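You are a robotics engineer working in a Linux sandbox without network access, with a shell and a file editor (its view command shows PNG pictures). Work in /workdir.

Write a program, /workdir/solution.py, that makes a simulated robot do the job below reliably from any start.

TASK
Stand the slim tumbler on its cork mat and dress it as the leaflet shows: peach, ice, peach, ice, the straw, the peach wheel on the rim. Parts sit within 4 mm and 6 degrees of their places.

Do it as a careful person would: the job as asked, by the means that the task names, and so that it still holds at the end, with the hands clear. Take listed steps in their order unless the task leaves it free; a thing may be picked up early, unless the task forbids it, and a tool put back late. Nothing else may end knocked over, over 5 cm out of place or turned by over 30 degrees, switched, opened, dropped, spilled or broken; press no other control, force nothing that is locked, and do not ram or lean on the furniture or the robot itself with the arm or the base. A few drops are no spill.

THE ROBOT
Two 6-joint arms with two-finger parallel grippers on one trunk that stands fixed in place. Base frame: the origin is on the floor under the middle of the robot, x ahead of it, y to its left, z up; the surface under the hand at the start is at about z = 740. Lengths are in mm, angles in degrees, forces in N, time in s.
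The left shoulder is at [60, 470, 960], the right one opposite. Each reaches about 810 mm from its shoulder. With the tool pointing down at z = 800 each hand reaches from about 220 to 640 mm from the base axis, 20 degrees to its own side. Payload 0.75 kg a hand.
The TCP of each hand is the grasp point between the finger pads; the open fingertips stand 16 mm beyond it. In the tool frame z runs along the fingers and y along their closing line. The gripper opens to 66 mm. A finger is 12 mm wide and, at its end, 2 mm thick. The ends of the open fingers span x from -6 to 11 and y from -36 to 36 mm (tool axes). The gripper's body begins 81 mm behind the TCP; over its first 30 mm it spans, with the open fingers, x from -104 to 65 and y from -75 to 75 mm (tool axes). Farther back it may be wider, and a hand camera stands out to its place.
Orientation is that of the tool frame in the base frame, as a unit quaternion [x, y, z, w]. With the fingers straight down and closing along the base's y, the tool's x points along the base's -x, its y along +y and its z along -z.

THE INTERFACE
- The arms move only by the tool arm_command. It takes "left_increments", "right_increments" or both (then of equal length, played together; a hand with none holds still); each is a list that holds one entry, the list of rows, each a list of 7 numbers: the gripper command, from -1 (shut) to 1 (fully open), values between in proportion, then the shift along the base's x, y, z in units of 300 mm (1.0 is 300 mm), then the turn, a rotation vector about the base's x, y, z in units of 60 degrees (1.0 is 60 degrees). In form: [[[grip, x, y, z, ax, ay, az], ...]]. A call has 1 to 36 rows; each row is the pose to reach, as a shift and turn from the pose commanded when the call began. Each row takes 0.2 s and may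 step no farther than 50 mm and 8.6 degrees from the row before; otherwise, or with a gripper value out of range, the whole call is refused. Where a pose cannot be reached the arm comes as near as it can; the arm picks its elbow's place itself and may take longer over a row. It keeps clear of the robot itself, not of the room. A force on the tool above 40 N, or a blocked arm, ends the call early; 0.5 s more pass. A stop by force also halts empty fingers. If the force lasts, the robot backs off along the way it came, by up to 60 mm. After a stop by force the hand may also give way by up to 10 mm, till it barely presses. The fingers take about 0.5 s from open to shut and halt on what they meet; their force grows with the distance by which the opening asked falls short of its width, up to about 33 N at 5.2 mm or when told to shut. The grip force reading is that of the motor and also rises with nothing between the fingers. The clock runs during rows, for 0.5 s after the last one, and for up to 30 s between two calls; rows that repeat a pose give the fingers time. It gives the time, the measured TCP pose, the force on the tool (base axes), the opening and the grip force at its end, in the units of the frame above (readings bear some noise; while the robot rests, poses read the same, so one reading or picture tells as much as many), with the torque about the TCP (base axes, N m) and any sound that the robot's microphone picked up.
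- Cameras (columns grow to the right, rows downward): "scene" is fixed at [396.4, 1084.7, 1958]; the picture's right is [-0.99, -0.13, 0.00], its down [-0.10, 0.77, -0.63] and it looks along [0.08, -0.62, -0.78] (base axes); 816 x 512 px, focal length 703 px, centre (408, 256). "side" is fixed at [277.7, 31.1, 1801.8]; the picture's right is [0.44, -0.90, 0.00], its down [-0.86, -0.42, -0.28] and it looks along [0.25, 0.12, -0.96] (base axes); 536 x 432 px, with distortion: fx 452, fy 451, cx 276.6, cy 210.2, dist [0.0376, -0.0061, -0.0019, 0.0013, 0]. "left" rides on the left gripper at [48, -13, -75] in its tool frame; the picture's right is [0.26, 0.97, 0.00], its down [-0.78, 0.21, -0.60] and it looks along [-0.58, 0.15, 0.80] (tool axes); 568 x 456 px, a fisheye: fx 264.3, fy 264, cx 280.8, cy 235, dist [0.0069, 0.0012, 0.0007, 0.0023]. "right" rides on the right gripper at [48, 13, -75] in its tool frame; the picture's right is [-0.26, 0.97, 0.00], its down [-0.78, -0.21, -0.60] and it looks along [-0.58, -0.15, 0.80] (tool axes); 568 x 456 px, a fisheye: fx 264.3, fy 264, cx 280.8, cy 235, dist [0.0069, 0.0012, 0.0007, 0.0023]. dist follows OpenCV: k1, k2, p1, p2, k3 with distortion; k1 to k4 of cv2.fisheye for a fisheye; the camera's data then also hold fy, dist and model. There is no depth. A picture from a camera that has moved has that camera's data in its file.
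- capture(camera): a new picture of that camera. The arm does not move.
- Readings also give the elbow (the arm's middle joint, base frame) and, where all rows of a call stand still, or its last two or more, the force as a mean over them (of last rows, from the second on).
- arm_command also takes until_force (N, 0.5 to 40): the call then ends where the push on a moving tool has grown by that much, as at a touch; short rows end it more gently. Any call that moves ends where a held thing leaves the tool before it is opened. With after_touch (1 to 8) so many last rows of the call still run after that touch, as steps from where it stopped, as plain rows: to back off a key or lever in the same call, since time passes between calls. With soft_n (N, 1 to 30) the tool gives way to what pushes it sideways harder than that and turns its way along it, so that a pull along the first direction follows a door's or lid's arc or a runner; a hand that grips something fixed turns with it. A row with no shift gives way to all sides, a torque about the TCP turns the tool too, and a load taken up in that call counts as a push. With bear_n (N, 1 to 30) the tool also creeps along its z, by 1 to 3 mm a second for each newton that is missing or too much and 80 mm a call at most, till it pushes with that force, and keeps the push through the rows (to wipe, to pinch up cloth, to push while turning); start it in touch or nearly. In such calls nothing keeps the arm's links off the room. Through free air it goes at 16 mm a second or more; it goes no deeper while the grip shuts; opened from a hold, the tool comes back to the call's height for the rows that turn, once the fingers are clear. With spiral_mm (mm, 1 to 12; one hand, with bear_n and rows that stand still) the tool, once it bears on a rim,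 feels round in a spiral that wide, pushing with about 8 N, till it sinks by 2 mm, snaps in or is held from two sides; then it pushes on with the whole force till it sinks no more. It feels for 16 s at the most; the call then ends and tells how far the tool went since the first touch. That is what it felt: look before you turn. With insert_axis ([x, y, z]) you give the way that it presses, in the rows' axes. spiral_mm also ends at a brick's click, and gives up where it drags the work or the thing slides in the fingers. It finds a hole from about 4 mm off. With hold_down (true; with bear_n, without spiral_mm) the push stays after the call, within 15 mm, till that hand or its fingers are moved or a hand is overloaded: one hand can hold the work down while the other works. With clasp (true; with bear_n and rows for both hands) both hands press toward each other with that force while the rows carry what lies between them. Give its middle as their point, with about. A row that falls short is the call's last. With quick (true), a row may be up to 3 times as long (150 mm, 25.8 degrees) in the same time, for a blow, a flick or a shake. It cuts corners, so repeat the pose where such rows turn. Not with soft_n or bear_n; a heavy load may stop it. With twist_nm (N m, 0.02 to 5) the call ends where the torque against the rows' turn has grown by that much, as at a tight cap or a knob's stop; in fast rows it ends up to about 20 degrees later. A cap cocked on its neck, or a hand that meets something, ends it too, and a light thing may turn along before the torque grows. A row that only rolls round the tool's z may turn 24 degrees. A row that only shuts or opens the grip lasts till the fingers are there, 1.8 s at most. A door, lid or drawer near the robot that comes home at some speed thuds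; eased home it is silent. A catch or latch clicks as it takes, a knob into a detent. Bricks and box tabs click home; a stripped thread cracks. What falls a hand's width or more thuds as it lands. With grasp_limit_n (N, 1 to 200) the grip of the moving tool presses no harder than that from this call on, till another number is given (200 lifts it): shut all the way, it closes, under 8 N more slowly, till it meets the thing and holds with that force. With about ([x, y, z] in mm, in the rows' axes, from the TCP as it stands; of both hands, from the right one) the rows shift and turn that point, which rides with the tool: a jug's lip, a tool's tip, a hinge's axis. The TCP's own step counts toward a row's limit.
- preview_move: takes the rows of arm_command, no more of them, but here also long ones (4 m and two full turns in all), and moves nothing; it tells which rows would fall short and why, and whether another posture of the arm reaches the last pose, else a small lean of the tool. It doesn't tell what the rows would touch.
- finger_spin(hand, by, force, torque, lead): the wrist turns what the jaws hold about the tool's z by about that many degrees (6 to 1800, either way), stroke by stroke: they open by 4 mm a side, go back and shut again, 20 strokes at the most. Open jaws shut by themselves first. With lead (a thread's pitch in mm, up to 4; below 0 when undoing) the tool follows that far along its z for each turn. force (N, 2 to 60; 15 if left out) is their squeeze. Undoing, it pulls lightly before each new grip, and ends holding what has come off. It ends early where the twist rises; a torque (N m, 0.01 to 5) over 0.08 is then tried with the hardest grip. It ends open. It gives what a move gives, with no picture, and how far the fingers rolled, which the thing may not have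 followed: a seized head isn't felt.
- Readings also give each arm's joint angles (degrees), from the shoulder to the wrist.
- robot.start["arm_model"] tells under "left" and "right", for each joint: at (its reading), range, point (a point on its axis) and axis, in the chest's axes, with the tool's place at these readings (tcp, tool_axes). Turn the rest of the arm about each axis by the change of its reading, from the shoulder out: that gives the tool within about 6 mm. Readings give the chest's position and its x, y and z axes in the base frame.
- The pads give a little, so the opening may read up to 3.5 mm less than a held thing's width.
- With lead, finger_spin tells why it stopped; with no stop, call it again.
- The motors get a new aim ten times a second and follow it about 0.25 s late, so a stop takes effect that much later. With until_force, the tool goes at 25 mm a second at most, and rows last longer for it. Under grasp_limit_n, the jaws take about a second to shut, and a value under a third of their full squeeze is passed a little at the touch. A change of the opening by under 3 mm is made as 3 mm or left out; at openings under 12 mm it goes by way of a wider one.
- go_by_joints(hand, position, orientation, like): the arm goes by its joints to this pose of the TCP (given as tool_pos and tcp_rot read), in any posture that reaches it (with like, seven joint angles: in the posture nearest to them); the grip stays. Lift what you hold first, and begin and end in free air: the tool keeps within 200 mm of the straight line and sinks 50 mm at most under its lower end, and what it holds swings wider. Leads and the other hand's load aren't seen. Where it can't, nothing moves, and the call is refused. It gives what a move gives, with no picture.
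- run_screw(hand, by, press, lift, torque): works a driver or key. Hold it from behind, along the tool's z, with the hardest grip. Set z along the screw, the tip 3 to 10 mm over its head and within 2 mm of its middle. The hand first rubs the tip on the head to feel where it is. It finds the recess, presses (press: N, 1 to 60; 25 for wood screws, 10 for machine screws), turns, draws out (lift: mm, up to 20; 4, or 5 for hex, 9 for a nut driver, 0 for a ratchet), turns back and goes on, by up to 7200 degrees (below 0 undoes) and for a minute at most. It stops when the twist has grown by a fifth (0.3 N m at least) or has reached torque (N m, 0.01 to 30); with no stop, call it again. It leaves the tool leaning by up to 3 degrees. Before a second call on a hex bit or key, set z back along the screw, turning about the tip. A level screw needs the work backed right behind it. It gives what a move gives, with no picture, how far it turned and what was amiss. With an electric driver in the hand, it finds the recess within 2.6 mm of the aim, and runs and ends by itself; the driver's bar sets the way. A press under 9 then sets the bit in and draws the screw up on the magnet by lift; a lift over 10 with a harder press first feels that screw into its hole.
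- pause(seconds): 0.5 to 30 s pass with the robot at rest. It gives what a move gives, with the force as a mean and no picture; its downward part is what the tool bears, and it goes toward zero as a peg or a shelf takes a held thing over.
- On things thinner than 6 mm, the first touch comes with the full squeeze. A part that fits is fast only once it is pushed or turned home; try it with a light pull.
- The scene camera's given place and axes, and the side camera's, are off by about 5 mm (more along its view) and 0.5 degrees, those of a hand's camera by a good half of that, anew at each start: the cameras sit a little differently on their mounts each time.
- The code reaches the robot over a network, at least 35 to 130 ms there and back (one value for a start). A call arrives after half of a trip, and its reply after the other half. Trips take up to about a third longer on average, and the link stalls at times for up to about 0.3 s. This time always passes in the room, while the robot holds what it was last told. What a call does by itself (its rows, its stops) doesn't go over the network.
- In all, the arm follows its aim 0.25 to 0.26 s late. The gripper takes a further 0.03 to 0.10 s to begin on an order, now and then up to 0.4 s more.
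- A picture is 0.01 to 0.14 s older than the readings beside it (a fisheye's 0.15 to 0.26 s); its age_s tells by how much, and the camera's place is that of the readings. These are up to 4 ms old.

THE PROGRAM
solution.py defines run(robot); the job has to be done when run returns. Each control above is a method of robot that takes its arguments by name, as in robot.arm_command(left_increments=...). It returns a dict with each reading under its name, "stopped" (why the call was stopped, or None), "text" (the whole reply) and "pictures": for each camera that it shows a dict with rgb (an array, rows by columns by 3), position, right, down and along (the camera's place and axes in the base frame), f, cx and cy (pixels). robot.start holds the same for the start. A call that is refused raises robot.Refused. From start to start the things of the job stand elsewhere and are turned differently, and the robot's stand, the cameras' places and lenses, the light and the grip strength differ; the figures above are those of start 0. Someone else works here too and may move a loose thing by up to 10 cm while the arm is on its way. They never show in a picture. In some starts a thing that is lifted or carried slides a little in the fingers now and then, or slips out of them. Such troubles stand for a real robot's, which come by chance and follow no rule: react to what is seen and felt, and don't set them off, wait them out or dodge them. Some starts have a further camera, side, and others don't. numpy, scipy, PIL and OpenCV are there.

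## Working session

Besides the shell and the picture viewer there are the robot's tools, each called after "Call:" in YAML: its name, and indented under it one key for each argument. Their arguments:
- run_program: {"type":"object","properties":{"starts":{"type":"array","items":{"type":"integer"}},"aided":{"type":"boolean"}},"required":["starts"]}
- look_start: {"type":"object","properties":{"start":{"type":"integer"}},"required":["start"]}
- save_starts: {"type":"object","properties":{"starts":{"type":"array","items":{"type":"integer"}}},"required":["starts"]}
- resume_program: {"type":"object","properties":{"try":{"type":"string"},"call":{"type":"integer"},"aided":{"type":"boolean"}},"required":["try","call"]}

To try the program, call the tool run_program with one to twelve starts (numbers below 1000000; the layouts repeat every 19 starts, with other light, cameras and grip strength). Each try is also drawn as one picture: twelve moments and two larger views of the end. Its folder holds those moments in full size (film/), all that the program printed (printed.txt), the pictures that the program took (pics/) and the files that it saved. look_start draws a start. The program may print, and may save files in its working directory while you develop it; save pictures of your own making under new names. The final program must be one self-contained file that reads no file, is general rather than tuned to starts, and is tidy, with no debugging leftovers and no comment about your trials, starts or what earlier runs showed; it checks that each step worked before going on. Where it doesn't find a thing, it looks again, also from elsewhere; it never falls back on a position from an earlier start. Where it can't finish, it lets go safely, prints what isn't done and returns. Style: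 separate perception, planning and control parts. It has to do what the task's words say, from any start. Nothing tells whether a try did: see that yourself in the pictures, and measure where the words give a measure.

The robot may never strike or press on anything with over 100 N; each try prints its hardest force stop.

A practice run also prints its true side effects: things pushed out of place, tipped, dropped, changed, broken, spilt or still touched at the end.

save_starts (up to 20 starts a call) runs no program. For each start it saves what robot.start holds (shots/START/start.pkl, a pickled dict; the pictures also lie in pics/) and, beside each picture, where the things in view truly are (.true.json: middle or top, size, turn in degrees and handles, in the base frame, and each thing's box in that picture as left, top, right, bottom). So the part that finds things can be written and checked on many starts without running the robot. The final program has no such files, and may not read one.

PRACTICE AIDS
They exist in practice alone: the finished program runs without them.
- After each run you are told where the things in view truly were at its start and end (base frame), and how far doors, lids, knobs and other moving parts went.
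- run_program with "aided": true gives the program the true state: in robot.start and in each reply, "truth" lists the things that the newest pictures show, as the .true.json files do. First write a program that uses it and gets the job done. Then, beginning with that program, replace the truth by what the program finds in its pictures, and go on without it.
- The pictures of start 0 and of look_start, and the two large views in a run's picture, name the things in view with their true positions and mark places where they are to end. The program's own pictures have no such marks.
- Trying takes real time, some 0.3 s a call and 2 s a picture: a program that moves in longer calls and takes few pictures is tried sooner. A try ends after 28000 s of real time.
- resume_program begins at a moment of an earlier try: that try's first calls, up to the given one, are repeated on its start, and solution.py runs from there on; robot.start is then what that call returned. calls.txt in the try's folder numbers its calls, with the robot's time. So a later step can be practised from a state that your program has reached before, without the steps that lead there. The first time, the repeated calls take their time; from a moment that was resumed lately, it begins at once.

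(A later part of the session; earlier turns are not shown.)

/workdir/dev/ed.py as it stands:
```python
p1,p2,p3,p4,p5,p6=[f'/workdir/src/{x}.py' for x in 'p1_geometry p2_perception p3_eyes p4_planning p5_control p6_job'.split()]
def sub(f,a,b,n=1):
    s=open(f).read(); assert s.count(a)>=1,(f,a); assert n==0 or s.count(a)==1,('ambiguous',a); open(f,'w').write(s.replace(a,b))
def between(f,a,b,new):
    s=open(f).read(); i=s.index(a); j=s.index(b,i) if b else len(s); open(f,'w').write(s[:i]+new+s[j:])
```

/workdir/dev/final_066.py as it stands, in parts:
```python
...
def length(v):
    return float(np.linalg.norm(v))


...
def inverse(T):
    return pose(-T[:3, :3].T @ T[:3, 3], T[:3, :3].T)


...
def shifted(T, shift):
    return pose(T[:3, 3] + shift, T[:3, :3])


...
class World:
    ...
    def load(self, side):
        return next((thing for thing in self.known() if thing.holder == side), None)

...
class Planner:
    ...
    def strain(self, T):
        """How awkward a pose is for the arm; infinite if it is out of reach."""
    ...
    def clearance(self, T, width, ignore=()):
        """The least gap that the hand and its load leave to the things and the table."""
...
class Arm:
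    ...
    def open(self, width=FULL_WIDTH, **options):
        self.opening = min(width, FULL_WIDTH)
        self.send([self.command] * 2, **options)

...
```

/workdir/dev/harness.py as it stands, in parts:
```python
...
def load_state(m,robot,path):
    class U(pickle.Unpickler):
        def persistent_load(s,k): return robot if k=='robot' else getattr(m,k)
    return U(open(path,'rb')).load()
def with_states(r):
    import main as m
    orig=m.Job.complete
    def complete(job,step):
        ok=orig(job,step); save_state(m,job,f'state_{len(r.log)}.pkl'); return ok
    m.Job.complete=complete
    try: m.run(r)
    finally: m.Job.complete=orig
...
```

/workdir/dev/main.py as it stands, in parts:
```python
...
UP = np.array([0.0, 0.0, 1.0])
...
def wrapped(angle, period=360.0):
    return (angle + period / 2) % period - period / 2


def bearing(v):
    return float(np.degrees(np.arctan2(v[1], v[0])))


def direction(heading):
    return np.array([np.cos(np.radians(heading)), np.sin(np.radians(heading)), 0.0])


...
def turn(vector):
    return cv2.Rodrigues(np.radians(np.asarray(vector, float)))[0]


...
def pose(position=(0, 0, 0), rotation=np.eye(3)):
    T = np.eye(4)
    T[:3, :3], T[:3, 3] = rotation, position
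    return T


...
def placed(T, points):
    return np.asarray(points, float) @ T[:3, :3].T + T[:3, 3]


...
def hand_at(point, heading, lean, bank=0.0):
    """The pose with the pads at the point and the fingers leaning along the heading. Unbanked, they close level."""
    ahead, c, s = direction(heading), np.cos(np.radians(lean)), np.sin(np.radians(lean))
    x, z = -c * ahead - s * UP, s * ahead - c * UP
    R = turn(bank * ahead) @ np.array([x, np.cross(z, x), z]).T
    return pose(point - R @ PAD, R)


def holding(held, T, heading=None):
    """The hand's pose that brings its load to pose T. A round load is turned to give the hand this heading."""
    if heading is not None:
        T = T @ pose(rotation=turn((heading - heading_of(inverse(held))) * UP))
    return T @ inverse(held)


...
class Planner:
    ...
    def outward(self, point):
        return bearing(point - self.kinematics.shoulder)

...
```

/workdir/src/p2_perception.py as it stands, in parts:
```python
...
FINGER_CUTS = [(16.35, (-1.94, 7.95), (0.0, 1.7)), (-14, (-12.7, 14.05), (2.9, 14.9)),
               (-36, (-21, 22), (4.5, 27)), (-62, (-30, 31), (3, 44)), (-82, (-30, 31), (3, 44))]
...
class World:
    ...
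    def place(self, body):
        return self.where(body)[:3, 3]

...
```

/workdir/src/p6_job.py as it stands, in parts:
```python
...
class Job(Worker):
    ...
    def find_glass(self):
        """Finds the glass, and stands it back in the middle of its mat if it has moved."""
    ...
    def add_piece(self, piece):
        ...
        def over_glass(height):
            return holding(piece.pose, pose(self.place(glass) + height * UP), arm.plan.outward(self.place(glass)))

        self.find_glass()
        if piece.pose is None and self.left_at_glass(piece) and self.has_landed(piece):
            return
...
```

View /workdir/tmp/a.png

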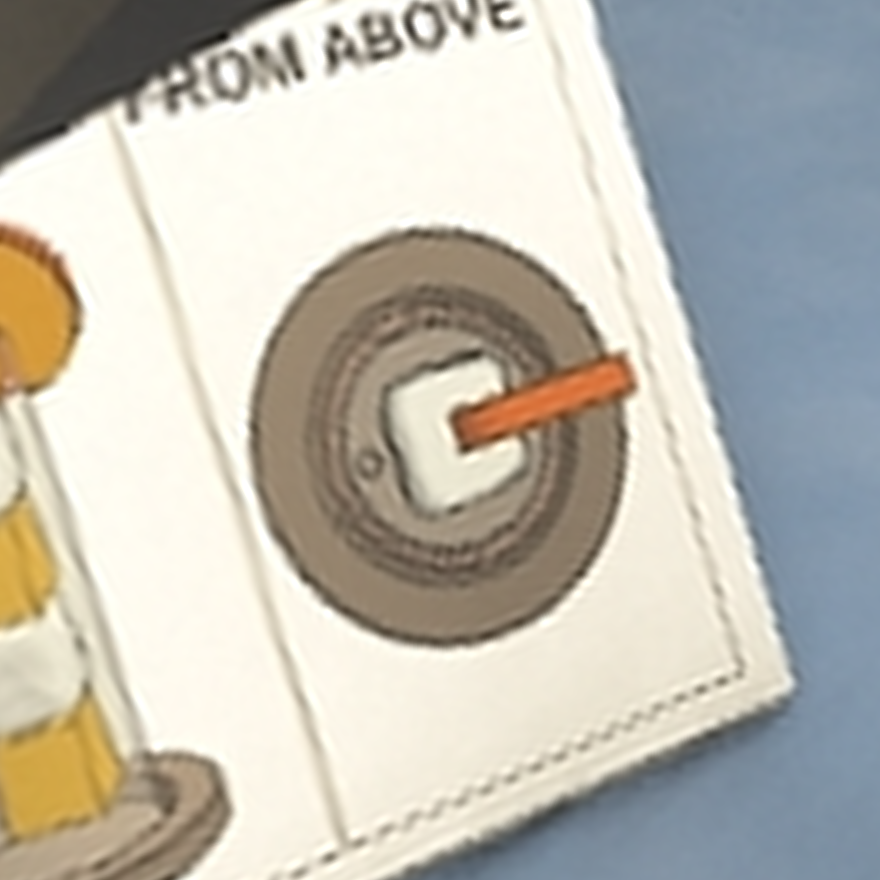

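```bash
cd /workdir && cat dev/harness.py; cat dev/res.sh; cat dev/build.py; cat src/p5*.py
```

```text
import sys, pickle, shutil, traceback, time, numpy as np, builtins
np.set_printoptions(precision=1,suppress=True,linewidth=190)
QUIET=False
class Stop(BaseException): pass
class Rec:
    def __init__(s,robot): s.r=robot; s.start=robot.start; s.Refused=robot.Refused; s.log=[]
    def __getattr__(s,name):
        def call(**kw):
            try: rep=getattr(s.r,name)(**kw)
            except s.Refused as e: s.log.append((name,kw,('refused',str(e)))); raise
            s.log.append((name,kw,rep))
            if rep.get('stopped'): print('  STOP',rep['stopped'])
            return rep
        return call
def run(robot,entry=None):
    shutil.copy('/workdir/dev/main.py','main_used.py')
    import main
    r=Rec(robot); pr=builtins.print; t0=time.process_time()
    dbg=open('dbg.txt','w')
    def p(*a,**k):
        pr(f'[{len(r.log)}]',*a,file=dbg,flush=True)
        if not QUIET and str(a[0]).startswith(('Try','Not','slid')): pr(f'[{len(r.log)}]',*a,**k)
    main.print=p
    try: (entry or main.run)(r)
    except Stop: pass
    except Exception: traceback.print_exc(limit=-3,file=sys.stdout)
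    finally:
        pr('calls',len(r.log),'pics',sum(l[0]=='capture' for l in r.log),'cpu',round(time.process_time()-t0))
        pickle.dump((r.start,r.log),open('log.pkl','wb'))

KINDS='MAT GLASS BOARD PAN STAND PEACH ICE WHEEL STRAW'.split()
def save_state(m,job,path):
    class P(pickle.Pickler):
        def persistent_id(s,o):
            if o is job.robot: return 'robot'
            if isinstance(o,m.Kind):
                for k in KINDS:
                    if o is getattr(m,k): return k
    pic=job.eyes.picture; job.eyes.picture=None
    P(open(path,'wb')).dump(job); job.eyes.picture=pic
def load_state(m,robot,path):
    class U(pickle.Unpickler):
        def persistent_load(s,k): return robot if k=='robot' else getattr(m,k)
    return U(open(path,'rb')).load()
def with_states(r):
    import main as m
    orig=m.Job.complete
    def complete(job,step):
        ok=orig(job,step); save_state(m,job,f'state_{len(r.log)}.pkl'); return ok
    m.Job.complete=complete
    try: m.run(r)
    finally: m.Job.complete=orig
def resumer(path,first,last=99,prep=None):
    def entry(r):
        import main as m
        job=load_state(m,r,path); open('resume.txt','w').write(repr((path,first,last)))
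        steps=job.steps; job.steps=lambda:steps()[first:last]
        if prep: prep(m,job)
        orig=m.Job.complete
        def complete(j,step):
            ok=orig(j,step); s=j.__dict__.pop('steps'); save_state(m,j,f'state_{len(r.log)}.pkl'); j.steps=s; return ok
        m.Job.complete=complete
        try: job.run()
        finally: m.Job.complete=orig
    return entry
#!/bin/bash
# res.sh RUNFOLDER CALL FIRST [LAST]
cat > /workdir/solution.py <<F
import sys; sys.path.insert(0,'/workdir/dev')
import harness
def run(robot): harness.run(robot,harness.resumer('/workdir/runs/$1/state_$2.pkl',$3,${4:-99}))
F
import glob,sys
src='\n'.join(open(f).read().rstrip('\n')+'\n\n' for f in sorted(glob.glob('/workdir/src/p*.py'))).rstrip('\n')+'\n'
open('/workdir/dev/main.py','w').write(src)
if 'final' in sys.argv: open('/workdir/solution.py','w').write(''.join(l for l in src.splitlines(True) if not l.rstrip().endswith('# dbg')))
# ======================================================================================
# Control
# ======================================================================================

class Arm:
    """Drives one arm. Its joints stick, so each command leads the way that a joint is going."""
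    PLAY = np.array([0.10, 0.84, 0.33, 0.0, 0.0, 0.0])      # the lead that a joint needs to move
    MOST_ROWS = 34

    def __init__(self, robot, world, side):
        self.robot, self.world, self.side = robot, world, side
        self.plan, self.model = Planner(world, side), world.arms[side]
        self.opening, self.held_width = FULL_WIDTH, 0.0
        self.forget_command()

    @property
    def tool(self):
        return self.world.tool(self.side)

    @property
    def width(self):
        return self.model.width

    def forget_command(self):
        self.command, self.lead = self.model.joints.copy(), np.zeros(6)

    def play(self, joints):
        T, _, points = self.model.kinematics.forward(joints)
        reach = length((placed(T, [0, 0, -100]) - points[1])[:2])
        return self.PLAY * [1, reach / 525, 1, 1, 1, 1]

    def send(self, commands, **options):
        """Plays joint commands as rows. Returns why the call was stopped, or None."""
        forward = self.model.kinematics.forward
        start = forward(self.command)[0]
        steps = [twist_between(start, forward(q)[0]) / ([300] * 3 + [60] * 3) for q in commands]
        rows = [[float(self.opening / 33 - 1), *map(float, step)] for step in steps]
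        try:
            reply = self.robot.arm_command(**{self.side + "_increments": [rows]}, **options)
        except self.robot.Refused as refusal:
            raise Trouble(f"a move was refused: {refusal}")
        self.world.read(reply)
        self.command = commands[-1]
        if reply["stopped"]:
            self.forget_command()
        return reply["stopped"]

    def follow(self, path, rest=2, **options):
        """Moves along a path of true joint angles, then rests for some rows."""
        joints, command, commands = self.plan.present(), self.command, []
        for following in path:
            step, play = following - joints, self.play(following)
            lead = np.clip(self.lead + step * play / 0.025, -play, play)
            command = command + step + lead - self.lead
            commands.append(command)
            joints, self.lead = following, lead
        commands += [command] * rest
        for first in range(0, len(commands), self.MOST_ROWS):
            stopped = self.send(commands[first:first + self.MOST_ROWS], **options)
            if stopped:
                raise Trouble(f"the {self.side} arm was stopped: {stopped}")

    def slide(self, goal, step=26.0, **options):
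        self.follow(self.plan.line(self.plan.present(), goal, step), **options)

    def rise(self, height, step=26.0):
        self.slide(self.plan.within_reach(shifted(self.tool, height * UP)), step)

    def travel(self, goal, **options):
        self.follow(self.plan.route(goal, self.width, **options))

    def settle(self, goal, across=0.6, down=1.2, angle=0.6, tries=7):
        """Corrects the pose till it is at the goal, asking a little less with each try."""
        for attempt in range(tries):
            error = twist_between(self.tool, goal) / (1 + 0.15 * attempt)
            if length(error[:2]) < across and abs(error[2]) < down and length(error[3:]) < angle:
                return
            self.slide(goal, 10.0, rest=1)

    def reach(self, goal, step=10.0):
        self.slide(goal, step)
        self.settle(goal)

    def wait(self, seconds):
        self.world.read(self.robot.pause(seconds=seconds))

    def open(self, width=FULL_WIDTH, **options):
        self.opening = min(width, FULL_WIDTH)
        self.send([self.command] * 2, **options)

    def bears(self, force):
        """Whether the fingers press harder than this. Readings are taken till their noise leaves no doubt."""
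        readings = [self.model.squeeze]
        while len(readings) < 8 and abs(np.mean(readings) - force) < 0.55 / np.sqrt(len(readings)):
            self.send([self.command])
            readings.append(self.model.squeeze)
        return np.mean(readings) > force

    def shut(self, force):
        """Shuts the fingers with this force at most."""
        self.opening = 0.0
        self.send([self.command] * 3, grasp_limit_n=force)
        for _ in range(6):
            before = self.width
            self.send([self.command] * 2)
            if abs(self.width - before) < 0.3:
                break

    def prime(self):
        """Readies the empty fingers for a pinch.

        Under 10 mm they move in steps of 2 mm. They land as far over an even width as twice the
        fraction of their opening, so they close on nothing till that is well short of the next one.
        """
        for _ in range(30):
            self.open(16, grasp_limit_n=200)
            print("prime", self.width)  # dbg
            if 0.45 < self.width % 1 < 0.75:
                break
            self.open(8)

    def pinch(self, width):
        """Closes on a thin, soft thing that shutting would crush, by asking for hardly less than its width."""
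        asked = width - 0.15
        for attempt in range(8):
            self.open(16)
            self.open(asked)
            print("pinch", round(asked, 2), self.width, self.model.squeeze)  # dbg
            if self.bears(max(0.9 - 0.1 * attempt, 0.5)) or self.width < 0.8 * width:
                break
            asked = np.clip(self.width + 0.2, 0.9 * width, asked)
```

```bash
cd /workdir/dev && python - <<'EOF'
import numpy as np, main as m
def hull(width):
    zs=np.linspace(16.35,-36,60); c=np.array([[z,*xs,ys[1]] for z,xs,ys in m.FINGER_CUTS[::-1]])
    return np.array([[x,s*(width/2+np.interp(z,c[:,0],c[:,3])),z] for z in zs for x in (np.interp(z,c[:,0],c[:,1]),np.interp(z,c[:,0],c[:,2])) for s in(-1,1)])
for name,w in(('peach',29+4),('ice',34+4)):
  for lean in(0,18,36):
    row=[]
    for off in(0,-4,4):
        for h in np.arange(3,-30,-.5):
            p=m.placed(m.hand_at(np.array([off,0,h]),0,lean),hull(w)); p=p[p[:,2]<0]
            if len(p) and np.hypot(p[:,0],p[:,1]).max()>24.5: break
        row.append(h)
    print(name,lean,row)
EOF
sed -n 40,66p ../src/p3*.py
```

```text
peach 0 [np.float64(-7.5), np.float64(-5.0), np.float64(-4.0)]
peach 18 [np.float64(-5.0), np.float64(-2.5), np.float64(-6.5)]
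peach 36 [np.float64(-1.0), np.float64(0.5), np.float64(-2.5)]
ice 0 [np.float64(-3.0), np.float64(-0.5), np.float64(-0.5)]
ice 18 [np.float64(-1.0), np.float64(1.5), np.float64(-2.5)]
ice 36 [np.float64(1.5), np.float64(2.5), np.float64(0.0)]
                    return True
                thing.pose = None
        return False

    def spot_at(self, thing, T, spreads):
        """Searches the last picture for a thing near a pose."""
        self.world.put(thing, T, spreads)
        if not self.world.measure(self.picture, thing):
            thing.pose = None
        return thing.pose is not None

    def spot_in_glass(self, piece, depth):
        """Finds the piece that is new in the last picture, which looks down into the glass.

        Returns its pose from the middle of the rim, or None.
        """
        picture, rim, kind = self.picture, self.world.place(self.world.things["glass"]), piece.kind
        marks = ring(GLASS_BORE, -120, 8)
        if kind is ICE:
            earlier, earlier_rim = self.last_inside
            picture.compare(earlier, rim + marks, earlier_rim + marks)
            kind = replace(kind, channel="change", level=35)
        hidden = picture.blind | 1 - picture.region(rim + ring(GLASS_BORE - 1, -18), 0)
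        score, T = best_turn(picture, kind, rim - depth * UP, [4, 4, 1.5, 6, 6, 8], hidden)
        print("in glass", piece.name, round(score, 2), T is not None and (T[:3, 3] - rim, round(wrapped(bearing(T[:3, 0]), 90))))  # dbg
        if score < (0.12 if piece.kind is ICE else 0.38):
            return None
```

```bash
cd /workdir && mkdir -p dev/bak066 && cp src/*.py dev/bak066/ && cat > /tmp/e75.py <<'EOF'
import sys; sys.path.insert(0,'dev')
from ed import *
sub(p6, '''            return holding(piece.pose, pose(self.place(glass) + height * UP), arm.plan.outward(self.place(glass)))

        self.find_glass()
        if piece.pose''', '''            heading = arm.plan.outward(self.place(glass))
            return holding(piece.pose, pose(self.place(glass) + height * UP - 4 * direction(heading)), heading)

        self.find_glass()
        if piece.pose''')
EOF
python /tmp/e75.py && python dev/build.py && cat > solution.py <<'EOF'
import sys; sys.path.insert(0,'/workdir/dev')
import harness
def entry(r):
    import main as m
    steps=m.Job.steps; m.Job.steps=lambda j:steps(j)[:6]; m.Job.withdraw=lambda j:None
    harness.with_states(r)
def run(robot): harness.run(robot,entry)
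EOF
```

```text
(no output)
```

Call:
run_program:
  starts: [1,2,3,5,6,8,9,10]
  aided: true

```text
start 1: the program ran to its end; ended at 290 s after 246 calls; force stops 0; side effects: none; picture: runs/068_start1/film.png
truly, at the start (base frame, mm): rimmed cork mat middle [581.0, 267.0, 745.0], turned -120.0 degrees; slim sugared tumbler middle [449.0, 379.0, 820.0], turned -112.0 degrees; peach piece middle [429.0, 144.0, 764.0], turned -115.0 degrees; ice block middle [605.0, 595.0, 760.0], turned -78.0 degrees; peach piece middle [442.0, 78.0, 764.0], turned -135.0 degrees; ice block middle [609.0, 535.0, 760.0], turned -92.0 degrees; peach wheel middle [387.0, 45.0, 786.0], turned -127.0 degrees; striped straw middle [571.0, -100.0, 841.0], turned -68.0 degrees; garnish board middle [416.0, 85.0, 761.0], turned -127.0 degrees; wooden straw stand middle [568.0, -100.0, 765.0], turned -68.0 degrees; steel ice pan middle [610.0, 567.0, 746.0], turned -86.0 degrees
truly, at the end (base frame, mm): rimmed cork mat middle [580.0, 267.0, 745.0], turned -120.0 degrees; slim sugared tumbler middle [581.0, 267.0, 825.0], turned -120.0 degrees; peach piece middle [577.0, 261.0, 831.0], turned -116.0 degrees; ice block middle [575.0, 263.0, 862.0], turned -139.0 degrees; peach piece middle [583.0, 262.0, 773.0], turned -20.0 degrees; ice block middle [585.0, 270.0, 803.0], turned -129.0 degrees; peach wheel middle [386.0, 45.0, 786.0], turned -127.0 degrees; striped straw middle [571.0, -100.0, 841.0], turned -68.0 degrees; leaflet middle [865.0, 167.0, 873.0], turned -109.0 degrees; steel ice pan middle [610.0, 567.0, 746.0], turned -86.0 degrees; peach cube middle [349.0, -549.0, 753.0], turned -105.0 degrees; cocktail cherry middle [396.0, -561.0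, 753.0], turned -78.0 degrees; garnish board middle [416.0, 85.0, 761.0], turned -127.0 degrees; square fruit dish middle [366.0, -579.0, 746.0], turned -105.0 degrees; peach cube middle [383.0, -609.0, 753.0], turned -87.0 degrees; wooden straw stand middle [568.0, -100.0, 765.0], turned -68.0 degrees
[42] Trying again, as the glass is not in the middle of its mat.
[56] slid? glass True
calls 246 pics 64 cpu 15

start 2: the program ran to its end; ended at 239 s after 182 calls; force stops 0; side effects: none; picture: runs/068_start2/film.png
truly, at the start (base frame, mm): rimmed cork mat middle [547.0, 239.0, 745.0], turned -102.0 degrees; slim sugared tumbler middle [469.0, 361.0, 820.0], turned -86.0 degrees; peach piece middle [451.0, 75.0, 764.0], turned -128.0 degrees; ice block middle [571.0, 510.0, 760.0], turned -110.0 degrees; peach piece middle [449.0, 8.0, 764.0], turned -148.0 degrees; ice block middle [543.0, 458.0, 760.0], turned -124.0 degrees; peach wheel middle [387.0, -12.0, 786.0], turned -140.0 degrees; striped straw middle [626.0, -135.0, 841.0], turned -140.0 degrees; steel ice pan middle [559.0, 484.0, 746.0], turned -118.0 degrees; garnish board middle [425.0, 20.0, 761.0], turned -140.0 degrees
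truly, at the end (base frame, mm): rimmed cork mat middle [547.0, 239.0, 745.0], turned -102.0 degrees; slim sugared tumbler middle [549.0, 238.0, 825.0], turned -97.0 degrees; peach piece middle [544.0, 239.0, 833.0], turned -131.0 degrees; ice block middle [542.0, 239.0, 863.0], turned -112.0 degrees; peach piece middle [556.0, 239.0, 773.0], turned -76.0 degrees; ice block middle [549.0, 232.0, 802.0], turned 154.0 degrees; peach wheel middle [387.0, -12.0, 786.0], turned -140.0 degrees; striped straw middle [626.0, -135.0, 841.0], turned -140.0 degrees; steel ice pan middle [559.0, 484.0, 746.0], turned -118.0 degrees; leaflet middle [854.0, 183.0, 873.0], turned -118.0 degrees; peach cube middle [349.0, -549.0, 753.0], turned -105.0 degrees; cocktail cherry middle [396.0, -561.0, 753.0], turned -78.0 degrees; square fruit dish middle [366.0, -579.0, 746.0], turned -105.0 degrees; garnish board middle [425.0, 20.0, 761.0], turned -140.0 degrees; peach cube middle [383.0, -609.0, 753.0], turned -87.0 degrees; wooden straw stand middle [626.0, -132.0, 765.0], turned -140.0 degrees
calls 182 pics 54 cpu 15

start 3: the program ran to its end; ended at 301 s after 251 calls; force stops 0; side effects: none; picture: runs/068_start3/film.png
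truly, at the start (base frame, mm): rimmed cork mat middle [563.0, 213.0, 745.0], turned -118.0 degrees; slim sugared tumbler middle [519.0, 400.0, 820.0], turned -82.0 degrees; peach piece middle [405.0, 117.0, 764.0], turned -127.0 degrees; ice block middle [598.0, 549.0, 760.0], turned -62.0 degrees; peach piece middle [403.0, 49.0, 764.0], turned -147.0 degrees; ice block middle [618.0, 493.0, 760.0], turned -76.0 degrees; peach wheel middle [342.0, 29.0, 786.0], turned -139.0 degrees; striped straw middle [495.0, -83.0, 841.0], turned -134.0 degrees; garnish board middle [380.0, 62.0, 761.0], turned -139.0 degrees; wooden straw stand middle [494.0, -80.0, 765.0], turned -134.0 degrees
truly, at the end (base frame, mm): rimmed cork mat middle [561.0, 214.0, 745.0], turned -118.0 degrees; slim sugared tumbler middle [561.0, 213.0, 825.0], turned -99.0 degrees; peach piece middle [555.0, 216.0, 831.0], turned -123.0 degrees; ice block middle [564.0, 208.0, 804.0], turned 107.0 degrees; peach piece middle [563.0, 212.0, 773.0], turned 76.0 degrees; ice block middle [555.0, 215.0, 863.0], turned -112.0 degrees; peach wheel middle [342.0, 29.0, 786.0], turned -139.0 degrees; striped straw middle [495.0, -83.0, 841.0], turned -134.0 degrees; leaflet middle [867.0, 157.0, 873.0], turned -105.0 degrees; peach cube middle [349.0, -549.0, 753.0], turned -105.0 degrees; steel ice pan middle [610.0, 523.0, 746.0], turned -70.0 degrees; cocktail cherry middle [396.0, -561.0, 753.0], turned -78.0 degrees; garnish board middle [380.0, 62.0, 761.0], turned -139.0 degrees; square fruit dish middle [366.0, -579.0, 746.0], turned -105.0 degrees; peach cube middle [383.0, -609.0, 753.0], turned -87.0 degrees; wooden straw stand middle [494.0, -80.0, 765.0], turned -134.0 degrees
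calls 251 pics 65 cpu 16

start 5: the program ran to its end; ended at 234 s after 186 calls; force stops 0; side effects: none; picture: runs/068_start5/film.png
truly, at the start (base frame, mm): rimmed cork mat middle [565.0, 268.0, 745.0], turned -121.0 degrees; slim sugared tumbler middle [495.0, 384.0, 820.0], turned -97.0 degrees; peach piece middle [399.0, 113.0, 764.0], turned -114.0 degrees; ice block middle [565.0, 588.0, 760.0], turned -127.0 degrees; peach piece middle [413.0, 47.0, 764.0], turned -134.0 degrees; ice block middle [523.0, 546.0, 760.0], turned -141.0 degrees; peach wheel middle [357.0, 13.0, 786.0], turned -126.0 degrees; striped straw middle [569.0, -178.0, 841.0], turned -77.0 degrees; garnish board middle [387.0, 54.0, 761.0], turned -126.0 degrees; wooden straw stand middle [566.0, -177.0, 765.0], turned -77.0 degrees; steel ice pan middle [546.0, 566.0, 746.0], turned -135.0 degrees
truly, at the end (base frame, mm): rimmed cork mat middle [565.0, 268.0, 745.0], turned -121.0 degrees; slim sugared tumbler middle [564.0, 267.0, 825.0], turned -107.0 degrees; peach piece middle [557.0, 270.0, 831.0], turned -117.0 degrees; ice block middle [558.0, 270.0, 862.0], turned 151.0 degrees; peach piece middle [558.0, 269.0, 773.0], turned -22.0 degrees; ice block middle [571.0, 267.0, 803.0], turned -172.0 degrees; peach wheel middle [357.0, 13.0, 786.0], turned -126.0 degrees; striped straw middle [569.0, -178.0, 841.0], turned -77.0 degrees; steel ice pan middle [546.0, 566.0, 746.0], turned -135.0 degrees; leaflet middle [867.0, 157.0, 873.0], turned -105.0 degrees; peach cube middle [349.0, -549.0, 753.0], turned -105.0 degrees; cocktail cherry middle [396.0, -561.0, 753.0], turned -78.0 degrees; wooden straw stand middle [566.0, -177.0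, 765.0], turned -77.0 degrees; square fruit dish middle [366.0, -579.0, 746.0], turned -105.0 degrees; peach cube middle [383.0, -609.0, 753.0], turned -87.0 degrees; garnish board middle [387.0, 54.0, 761.0], turned -126.0 degrees
calls 186 pics 54 cpu 13

start 6: the program ran to its end; ended at 261 s after 209 calls; force stops 0; side effects: none; picture: runs/068_start6/film.png
truly, at the start (base frame, mm): rimmed cork mat middle [566.0, 216.0, 745.0], turned -112.0 degrees; slim sugared tumbler middle [550.0, 397.0, 820.0], turned -82.0 degrees; peach piece middle [459.0, 159.0, 764.0], turned -124.0 degrees; ice block middle [576.0, 610.0, 760.0], turned -63.0 degrees; peach piece middle [461.0, 92.0, 764.0], turned -144.0 degrees; ice block middle [594.0, 554.0, 760.0], turned -77.0 degrees; peach wheel middle [401.0, 68.0, 786.0], turned -136.0 degrees; striped straw middle [375.0, -70.0, 841.0], turned -136.0 degrees; wooden straw stand middle [375.0, -67.0, 765.0], turned -136.0 degrees; garnish board middle [437.0, 103.0, 761.0], turned -136.0 degrees; steel ice pan middle [586.0, 584.0, 746.0], turned -71.0 degrees
truly, at the end (base frame, mm): rimmed cork mat middle [566.0, 216.0, 745.0], turned -112.0 degrees; slim sugared tumbler middle [566.0, 215.0, 825.0], turned -99.0 degrees; peach piece middle [562.0, 218.0, 773.0], turned 49.0 degrees; ice block middle [573.0, 217.0, 802.0], turned 8.0 degrees; peach piece middle [571.0, 218.0, 833.0], turned 156.0 degrees; ice block middle [560.0, 215.0, 863.0], turned -113.0 degrees; peach wheel middle [401.0, 68.0, 786.0], turned -136.0 degrees; striped straw middle [375.0, -70.0, 841.0], turned -136.0 degrees; garnish board middle [437.0, 103.0, 761.0], turned -136.0 degrees; leaflet middle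 [867.0, 157.0, 873.0], turned -105.0 degrees; peach cube middle [349.0, -549.0, 753.0], turned -105.0 degrees; cocktail cherry middle [396.0, -561.0, 753.0], turned -78.0 degrees; square fruit dish middle [366.0, -579.0, 746.0], turned -105.0 degrees; peach cube middle [383.0, -609.0, 753.0], turned -87.0 degrees; wooden straw stand middle [375.0, -67.0, 765.0], turned -136.0 degrees; steel ice pan middle [586.0, 584.0, 746.0], turned -71.0 degrees
calls 209 pics 55 cpu 13

start 8: the program ran to its end; ended at 258 s after 207 calls; force stops 0; side effects: none; picture: runs/068_start8/film.png
truly, at the start (base frame, mm): rimmed cork mat middle [598.0, 261.0, 745.0], turned -119.0 degrees; slim sugared tumbler middle [560.0, 421.0, 820.0], turned -118.0 degrees; peach piece middle [488.0, 102.0, 764.0], turned -122.0 degrees; ice block middle [691.0, 567.0, 760.0], turned -117.0 degrees; peach piece middle [492.0, 35.0, 764.0], turned -142.0 degrees; ice block middle [657.0, 519.0, 760.0], turned -131.0 degrees; peach wheel middle [432.0, 10.0, 786.0], turned -134.0 degrees; striped straw middle [484.0, -100.0, 841.0], turned -116.0 degrees; wooden straw stand middle [482.0, -97.0, 765.0], turned -116.0 degrees; garnish board middle [467.0, 46.0, 761.0], turned -134.0 degrees
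truly, at the end (base frame, mm): rimmed cork mat middle [598.0, 261.0, 745.0], turned -119.0 degrees; slim sugared tumbler middle [599.0, 260.0, 825.0], turned -134.0 degrees; peach piece middle [605.0, 256.0, 831.0], turned -119.0 degrees; ice block middle [595.0, 265.0, 803.0], turned -52.0 degrees; peach piece middle [604.0, 259.0, 773.0], turned -77.0 degrees; ice block middle [592.0, 262.0, 863.0], turned -112.0 degrees; peach wheel middle [432.0, 10.0, 786.0], turned -134.0 degrees; striped straw middle [484.0, -100.0, 841.0], turned -116.0 degrees; leaflet middle [872.0, 162.0, 873.0], turned -107.0 degrees; steel ice pan middle [677.0, 543.0, 746.0], turned -125.0 degrees; peach cube middle [349.0, -549.0, 753.0], turned -105.0 degrees; cocktail cherry middle [396.0, -561.0, 753.0], turned -78.0 degrees; garnish board middle [467.0, 46.0, 761.0], turned -134.0 degrees; wooden straw stand middle [482.0, -97.0, 765.0], turned -116.0 degrees; square fruit dish middle [366.0, -579.0, 746.0], turned -105.0 degrees; peach cube middle [383.0, -609.0, 753.0], turned -87.0 degrees
calls 207 pics 54 cpu 15

start 9: the program ran to its end; ended at 239 s after 189 calls; force stops 0; side effects: none; picture: runs/068_start9/film.png
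truly, at the start (base frame, mm): rimmed cork mat middle [556.0, 233.0, 745.0], turned -69.0 degrees; slim sugared tumbler middle [545.0, 398.0, 820.0], turned -106.0 degrees; peach piece middle [396.0, 159.0, 764.0], turned -88.0 degrees; ice block middle [692.0, 526.0, 760.0], turned -137.0 degrees; peach piece middle [438.0, 106.0, 764.0], turned -108.0 degrees; ice block middle [643.0, 493.0, 760.0], turned -151.0 degrees; peach wheel middle [403.0, 51.0, 786.0], turned -100.0 degrees; striped straw middle [595.0, -93.0, 841.0], turned -82.0 degrees; garnish board middle [412.0, 101.0, 761.0], turned -100.0 degrees; wooden straw stand middle [593.0, -92.0, 765.0], turned -82.0 degrees; steel ice pan middle [670.0, 508.0, 746.0], turned -145.0 degrees
truly, at the end (base frame, mm): rimmed cork mat middle [556.0, 233.0, 745.0], turned -69.0 degrees; slim sugared tumbler middle [553.0, 232.0, 825.0], turned -123.0 degrees; peach piece middle [548.0, 237.0, 831.0], turned -44.0 degrees; ice block middle [548.0, 236.0, 863.0], turned 144.0 degrees; peach piece middle [557.0, 236.0, 773.0], turned 115.0 degrees; ice block middle [558.0, 227.0, 802.0], turned 146.0 degrees; peach wheel middle [403.0, 51.0, 786.0], turned -100.0 degrees; striped straw middle [595.0, -93.0, 841.0], turned -82.0 degrees; garnish board middle [412.0, 101.0, 761.0], turned -100.0 degrees; leaflet middle [863.0, 175.0, 873.0], turned -111.0 degrees; steel ice pan middle [670.0, 508.0, 746.0], turned -145.0 degrees; peach cube middle [349.0, -549.0, 753.0], turned -105.0 degrees; cocktail cherry middle [396.0, -561.0, 753.0], turned -78.0 degrees; square fruit dish middle [366.0, -579.0, 746.0], turned -105.0 degrees; peach cube middle [383.0, -609.0, 753.0], turned -87.0 degrees; wooden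 straw stand middle [593.0, -92.0, 765.0], turned -82.0 degrees
calls 189 pics 54 cpu 14

start 10: the program ran to its end; ended at 285 s after 235 calls; force stops 0; side effects: none; picture: runs/068_start10/film.png
truly, at the start (base frame, mm): rimmed cork mat middle [575.0, 218.0, 745.0], turned -111.0 degrees; slim sugared tumbler middle [532.0, 345.0, 820.0], turned -105.0 degrees; peach piece middle [401.0, 129.0, 764.0], turned -113.0 degrees; ice block middle [593.0, 538.0, 760.0], turned -76.0 degrees; peach piece middle [417.0, 63.0, 764.0], turned -133.0 degrees; ice block middle [598.0, 479.0, 760.0], turned -90.0 degrees; peach wheel middle [362.0, 28.0, 786.0], turned -125.0 degrees; striped straw middle [542.0, -103.0, 841.0], turned -85.0 degrees; garnish board middle [391.0, 69.0, 761.0], turned -125.0 degrees; wooden straw stand middle [539.0, -102.0, 765.0], turned -85.0 degrees; steel ice pan middle [598.0, 511.0, 746.0], turned -84.0 degrees
truly, at the end (base frame, mm): rimmed cork mat middle [574.0, 218.0, 745.0], turned -111.0 degrees; slim sugared tumbler middle [575.0, 219.0, 825.0], turned -117.0 degrees; peach piece middle [583.0, 218.0, 831.0], turned -92.0 degrees; ice block middle [569.0, 216.0, 803.0], turned 13.0 degrees; peach piece middle [579.0, 217.0, 773.0], turned -35.0 degrees; ice block middle [569.0, 220.0, 863.0], turned -106.0 degrees; peach wheel middle [362.0, 28.0, 786.0], turned -125.0 degrees; striped straw middle [542.0, -103.0, 841.0], turned -85.0 degrees; leaflet middle [867.0, 157.0, 873.0], turned -105.0 degrees; steel ice pan middle [598.0, 511.0, 746.0], turned -84.0 degrees; peach cube middle [349.0, -549.0, 753.0], turned -105.0 degrees; cocktail cherry middle [396.0, -561.0, 753.0], turned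 -78.0 degrees; garnish board middle [391.0, 69.0, 761.0], turned -125.0 degrees; square fruit dish middle [366.0, -579.0, 746.0], turned -105.0 degrees; peach cube middle [383.0, -609.0, 753.0], turned -87.0 degrees; wooden straw stand middle [539.0, -102.0, 765.0], turned -85.0 degrees
[42] Trying again, as the glass is not in the middle of its mat.
calls 235 pics 64 cpu 14
```

```bash
cd /workdir && cp dev/bak066/*.py src/ && python dev/build.py && cp dev/final_066.py solution.py && ls runs/065_start37/state_* && cat > dev/opp.py <<'EOF'
import sys,json,glob,itertools,numpy as np
sys.path.insert(0,'/workdir/dev'); import main as m, harness
m.print=lambda *a,**k:None
st=sorted(glob.glob('/workdir/runs/065_start37/state_*.pkl'),key=lambda f:int(f.split('_')[-1][:-4]))[6]
job=harness.load_state(m,None,st); W=job.world; plan=job.left.plan
def setp(t,T): t.pose=T
for s in (0,1,3,6,8,9):
    tr={t['name']:t for t in json.load(open(f'/workdir/shots/{s}/pics/000_scene.true.json'))}
    c=np.array(tr['rimmed cork mat']['centre'])*[1,1,0]
    setp(job.mat,m.pose(c+751*m.UP)); setp(job.glass,m.pose(c+905*m.UP))
    out=plan.outward(c); print('layout',s,'distance',round(m.length((c-plan.kinematics.shoulder)[:2])))
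    for ask in range(-180,180,15):
        side=out+ask; setp(job.straw,m.pose(c+854*m.UP-21*m.direction(side))); row=[]
        for lean in range(0,55,5):
            best=np.inf
            for flip in(0,180):
                T=m.holding(m.inverse(m.hand_at(12*m.UP,0,lean)),m.pose(c+27.3*m.direction(side)+909*m.UP),side+flip)
                cost=max(plan.strain(T),plan.strain(m.shifted(T,45*m.UP)))
                if cost<np.inf:
                    gap=min(plan.clearance(m.shifted(T,dz*m.UP),22,[job.glass,job.wheel]) for dz in(0,22,45))
                    cost+=np.inf if gap<2 else 2*max(12-gap,0)
                best=min(best,cost)
            row.append(best)
        if s in(0,8) : print('  %5d'%ask,' '.join('%4.0f'%r if r<99 else '   -' for r in row))
        elif min(row)>9: print('  %5d best %.0f'%(ask,min(row)))
EOF
python dev/opp.py
```

```text
runs/065_start37/state_101.pkl
runs/065_start37/state_142.pkl
runs/065_start37/state_170.pkl
runs/065_start37/state_3.pkl
runs/065_start37/state_318.pkl
runs/065_start37/state_33.pkl
runs/065_start37/state_373.pkl
runs/065_start37/state_377.pkl
runs/065_start37/state_66.pklTraceback (most recent call last):
  File "/workdir/dev/opp.py", line 8, in <module>
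    tr={t['name']:t for t in json.load(open(f'/workdir/shots/{s}/pics/000_scene.true.json'))}
        ~^^^^^^^^
TypeError: string indices must be integers, not 'str'
```

```bash
cd /workdir && python - <<'EOF'
import json; d=json.load(open('shots/0/pics/000_scene.true.json')); print(d.keys())
EOF
sed -i "s|for t in json.load(open(f'/workdir/shots/{s}/pics/000_scene.true.json'))}|for t in json.load(open(f'/workdir/shots/{s}/pics/000_scene.true.json'))['things']}|" dev/opp.py && python dev/opp.py
```

```text
dict_keys(['time_s', 'things'])
layout 0 distance 576
   -180   10    5    1    0    0    0    0    0    4    8    -
   -165   12    6    1    0    0    0    0    0    1    4    6
   -150   12    7    3    0    0    0    0    0    0    1    1
   -135    -    8    5    2    0    0    0    0    1    1    1
   -120    -    -    9    7    5    3    1    1    1    1    1
   -105    -    -    -    -    -   10    9    9    8    7    7
    -90    -    -    -    -    -    -    -    -    -    -    -
    -75    -    -    -    -    -    -   15   17   16   15   14
    -60    -    -    -    -   10    7   11   11    9    9    9
    -45    -    -    -    -    7    4    6    8    8    8    9
    -30    -    -    -   10    6    2    4    7    7    7    7
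    -15    -    -    -    9    5    0    4    7    7    9   12
      0    -    -    -    9    4    0    5    7    9   13    -
     15    -    -    -    9    5    0    5    8    8   10   13
     30    -    -    -   10    6    2    5    8    8    8    9
     45    -    -    -    -    7    4    6    8    8    8    9
     60    -    -    -    -   10    7   10   10    8    8    8
     75    -    -    -    -    -    -   14   16   15   14   13
     90    -    -    -    -    -    -    -    -    -    -    -
    105    -    -    -    -    -   10    9    9    8    7    7
    120    -    -    9    7    5    3    1    1    1    1    1
    135    -    8    5    2    0    0    0    0    1    1    1
    150   12    7    3    0    0    0    0    0    0    1    1
    165   12    6    1    0    0    0    0    0    1    4    6
layout 1 distance 559
    -90 best 18
     90 best 18
layout 3 distance 565
    -90 best inf
     90 best inf
layout 6 distance 566
    -90 best inf
    -75 best 9
     75 best 9
     90 best inf
layout 8 distance 577
   -180    -    5    1    0    0    0    0    0    4    8    -
   -165   12    6    2    0    0    0    0    0    1    4    6
   -150   12    7    3    0    0    0    0    0    0    1    1
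   -135    -    9    6    3    0    0    0    0    1    1    1
   -120    -    -    9    7    5    3    1    1    1    1    1
   -105    -    -    -    -    -   10    9    9    8    7    7
    -90    -    -    -    -    -    -    -    -    -    -    -
    -75    -    -    -    -    -    -   16   17   16   15   14
    -60    -    -    -    -    -    8   11   11    9    9    9
    -45    -    -    -    -    8    4    6    8    8    8    8
    -30    -    -    -    -    6    2    4    7    7    7    7
    -15    -    -    -    9    5    0    4    7    7    9   12
      0    -    -    -    9    5    0    5    8    9   13    -
     15    -    -    -    9    5    0    5    8    8   10   13
     30    -    -    -    -    6    2    5    8    8    8    9
     45    -    -    -    -    8    4    6    8    8    8    8
     60    -    -    -    -    -    8   10   10    8    8    8
     75    -    -    -    -    -    -   15   16   15   14   13
     90    -    -    -    -    -    -    -    -    -    -    -
    105    -    -    -    -    -   10   10    9    8    7    7
    120    -    -    9    7    5    3    1    1    1    1    1
    135    -    9    6    3    0    0    0    0    1    1    1
    150   12    7    3    0    0    0    0    0    0    1    1
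    165   12    6    2    0    0    0    0    0    1    4    6
layout 9 distance 550
    -90 best 9
     90 best 9
```

```bash
cd /workdir && cat dev/sthist.py; for r in 065 062 061; do python dev/sthist.py $r | cut -c1-420; done
```

```text
import sys,pickle,glob,numpy as np
for d in sorted(sum([glob.glob(f'/workdir/runs/{a}*') for a in sys.argv[1:]],[])):
    try: st,log=pickle.load(open(d+'/log.pkl','rb'))
    except: continue
    o=[];G=None;w=66;prev=None
    for k,(n,kw,r) in enumerate(log):
        if isinstance(r,tuple): continue
        w=r.get('left_grip_width',w)
        if n=='capture' and r.get('truth'):
            T={t['name']:t for t in r['truth']}
            if 'slim sugared tumbler' in T: G=np.array(T['slim sugared tumbler']['centre'])
            s=T.get('striped straw')
            if s and G is not None:
                c=s['centre']-G
                if np.hypot(*c[:2])<30 and c[2]<36:
                    x=f"{'H' if w<8 else 'f'}({np.hypot(*c[:2]):.0f},{np.degrees(np.arctan2(c[1],c[0])):.0f},{c[2]:.0f})t{s['tilt']}"
                    if x!=prev: o.append(f"{k}:{x}")
                    prev=x
    if o: print(d[14:],' '.join(o))
065_start20 322:H(22,-156,29)t3 324:H(22,-156,29)t2 326:H(22,-156,29)t3 331:H(22,-164,30)t1 336:f(21,-161,29)t0 394:f(21,-163,29)t0
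065_start34 293:H(20,63,29)t2 298:H(18,61,30)t1 305:H(19,58,29)t1 310:f(21,43,29)t4 342:H(20,41,30)t4 344:H(22,47,35)t0 349:H(22,54,29)t0 356:f(22,56,29)t1 407:f(20,57,29)t0 416:f(22,56,29)t0
065_start36 425:H(21,-101,33)t3 428:H(21,-101,29)t3 432:H(19,-87,34)t1 442:f(18,-93,29)t3 473:H(18,-93,29)t3 475:H(21,-93,30)t1 483:H(23,-92,29)t0 488:f(19,-137,28)t10 529:H(18,-139,28)t11 531:H(20,-108,33)t2 536:H(23,-119,29)t2 541:f(23,-119,29)t2 572:H(23,-119,29)t2 574:H(21,-109,29)t1 578:H(22,-111,29)t0 583:f(22,-111,29)t0 658:f(21,-115,29)t1 663:f(22,-133,29)t5 692:H(21,-133,29)t6 694:H(23,-121,35)t0 700:H(22,-1
065_start37 270:H(23,-119,32)t1 276:H(21,-119,34)t0 281:f(21,-157,28)t8 299:H(20,-156,28)t8 301:H(21,-131,31)t1 305:H(23,-131,29)t1 310:f(23,-133,29)t0 360:f(23,-135,29)t0
062_start20 352:H(20,57,29)t2 354:H(19,55,29)t3 356:H(19,62,29)t2 365:H(21,43,31)t1 370:f(20,79,28)t8 401:H(20,79,29)t9 403:H(18,49,29)t3 410:H(20,53,31)t0 415:f(22,51,29)t0 464:f(21,51,29)t0 467:f(22,51,29)t0
062_start33 327:H(21,-25,30)t1 329:H(21,-25,29)t1 331:H(22,-24,31)t0 337:H(21,-23,29)t1 342:f(21,-25,29)t2 405:f(21,-28,29)t2
062_start34 376:H(22,-177,29)t1 380:H(23,178,29)t2 385:H(21,180,29)t2 390:f(21,177,29)t2 450:f(20,156,29)t5
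062_start35 407:H(20,-6,29)t1 411:H(20,-6,30)t1 418:H(20,-6,29)t0 423:f(21,-3,29)t1 464:f(20,-3,29)t0 470:f(20,-6,29)t0 476:f(19,-6,29)t0
061_start20 376:H(22,-111,29)t1 379:H(22,-112,29)t1 429:H(23,-105,29)t1 431:H(22,-106,29)t1 438:H(21,-104,29)t1 443:f(21,-139,28)t8 470:H(19,-141,28)t8 472:H(21,-118,31)t1 475:H(22,-112,29)t1 480:f(22,-106,29)t0
061_start24 323:H(21,67,31)t2 325:H(21,67,29)t2 327:H(19,74,30)t1 335:H(21,51,32)t1 340:f(21,47,29)t0 383:f(22,47,29)t0 393:f(21,49,29)t0
061_start27 309:H(23,-165,29)t2 311:H(22,-164,29)t2 313:H(21,-172,29)t2 316:H(20,-171,29)t2 321:f(21,-175,29)t3 344:H(21,-175,29)t3 346:H(23,-167,30)t0 350:H(23,-170,29)t0 355:f(23,-170,29)t0 404:f(22,-170,29)t0 412:f(23,-170,29)t0
061_start28 381:H(23,-119,29)t1 383:H(21,-118,29)t1 385:H(20,-117,31)t1 389:H(19,-108,29)t1 394:f(21,-139,28)t7 413:H(21,-137,29)t7 415:H(21,-107,34)t1 421:H(21,-115,29)t1 426:f(23,-113,29)t0 487:f(22,-111,29)t0 495:f(23,-113,29)t0
061_start32 329:H(21,-127,29)t1 378:H(22,-129,29)t1 381:H(21,-127,29)t1 383:H(22,-144,30)t2 387:H(21,-127,29)t2 392:f(21,-127,29)t2 441:H(21,-127,29)t2 443:H(21,-133,31)t3 453:H(20,-117,30)t1 461:f(20,-87,28)t6 486:H(21,-90,29)t6 488:H(22,-98,32)t2 493:H(22,-95,29)t1 498:f(19,-144,28)t10 523:H(19,-141,28)t10 525:H(22,-93,29)t1 530:H(22,-90,29)t1 535:f(18,-139,27)t11 559:H(18,-139,28)t11 561:H(19,-115,34)t3 567:H(20,-
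061_start33 359:H(21,-98,33)t3 361:H(21,-98,29)t3 363:H(20,-101,34)t2 367:H(22,-87,30)t1 373:f(22,-93,29)t0 423:H(21,-90,30)t1 425:H(20,-90,29)t1 436:H(22,-85,30)t0 443:f(22,-90,29)t1 489:H(21,-87,29)t2 491:H(21,-93,31)t2 500:H(20,-84,30)t3 510:f(21,-76,29)t3 566:f(20,-63,29)t5 572:f(21,-61,29)t5
```

```bash
cd /workdir && cat > dev/gaps.py <<'EOF'
import sys,pickle,glob,numpy as np,cv2
sys.path.insert(0,'/workdir/dev'); import main as m
sides=np.arange(0,360,3.)
for run,axis in [a.split(':') for a in sys.argv[1:]]:
  res=[]
  for d in sorted(glob.glob(f'/workdir/runs/{run}_*')):
    try: st,log=pickle.load(open(d+'/log.pkl','rb'))
    except Exception: continue
    got=None
    for n,kw,r in log:
        if n!='capture' or not r.get('truth'): continue
        G=[np.array(t['centre']) for t in r['truth'] if 'tumbler' in t['name']]
        if not G: continue
        ins=[t for t in r['truth'] if t['name'] in('peach piece','ice block') and np.linalg.norm((t['centre']-G[0])[:2])<15 and t['centre'][2]<880]
        if len(ins)==4: got=(G[0],ins); break
    del log
    if not got: continue
    G,ins=got; rooms=[]
    for t in ins:
        k=m.PEACH if 'peach' in t['name'] else m.ICE
        p=m.placed(m.pose(t['centre']-G,m.turn(t['yaw']*m.UP)),k.shape*(29/27.5 if k is m.PEACH else 1))
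        h=cv2.convexHull(p[:,:2].astype(np.float32))
        rooms.append([-3-cv2.pointPolygonTest(h,tuple(23*m.direction(s)[:2]),True) for s in sides])
    room=np.min(rooms,0); out=m.bearing(G-[60,470,0])+float(axis); ask=abs(m.wrapped(sides-out,180))
    res.append((room.max(),room[ask<=72].max(),room[ask<=45].max()))
  print(run,' '.join('%.1f/%.1f/%.1f'%r for r in res))
EOF
python dev/gaps.py 068:90 068:0 065:0 062:0 061:0 060:0 059:0 058:0
```

```text
068 2.6/2.6/1.6 4.1/4.1/4.1 4.4/4.4/4.4 3.9/3.9/3.9 3.2/3.2/3.2 2.9/2.9/2.1 2.6/2.6/2.6 2.1/2.1/2.1
068 2.6/2.6/2.6 4.1/2.9/-0.2 4.4/3.9/0.1 3.9/3.3/1.7 3.2/2.6/1.6 2.9/2.9/2.9 2.6/2.3/0.6 2.1/1.9/-0.0
065 3.2/3.2/2.6 5.9/5.4/2.3 1.4/1.4/-1.1 3.3/2.6/1.3
062 5.2/5.2/5.2 2.5/2.5/2.5 4.1/4.1/4.1 4.7/4.7/4.7
061 2.6/2.3/0.1 4.3/3.6/-1.6 2.3/2.3/2.3 2.6/2.6/0.4 0.3/0.3/0.3 4.5/4.2/3.7
060 2.9/1.8/-2.8 2.2/2.2/-0.1 5.0/2.8/-0.7 2.1/2.1/2.1 1.7/0.5/-3.4 4.8/4.8/4.7 1.6/1.6/-2.4 3.3/3.3/3.3
059 4.5/4.5/4.5 2.6/2.6/2.6 3.0/2.6/-0.3 4.1/4.1/1.5 0.4/0.4/0.4 3.2/2.9/-0.9 2.8/2.8/2.4 3.7/3.3/1.1
058 3.5/3.5/3.5 3.2/3.2/3.2 4.7/4.6/4.6 4.1/4.1/0.4 2.1/2.1/2.1 4.5/3.3/0.1
```

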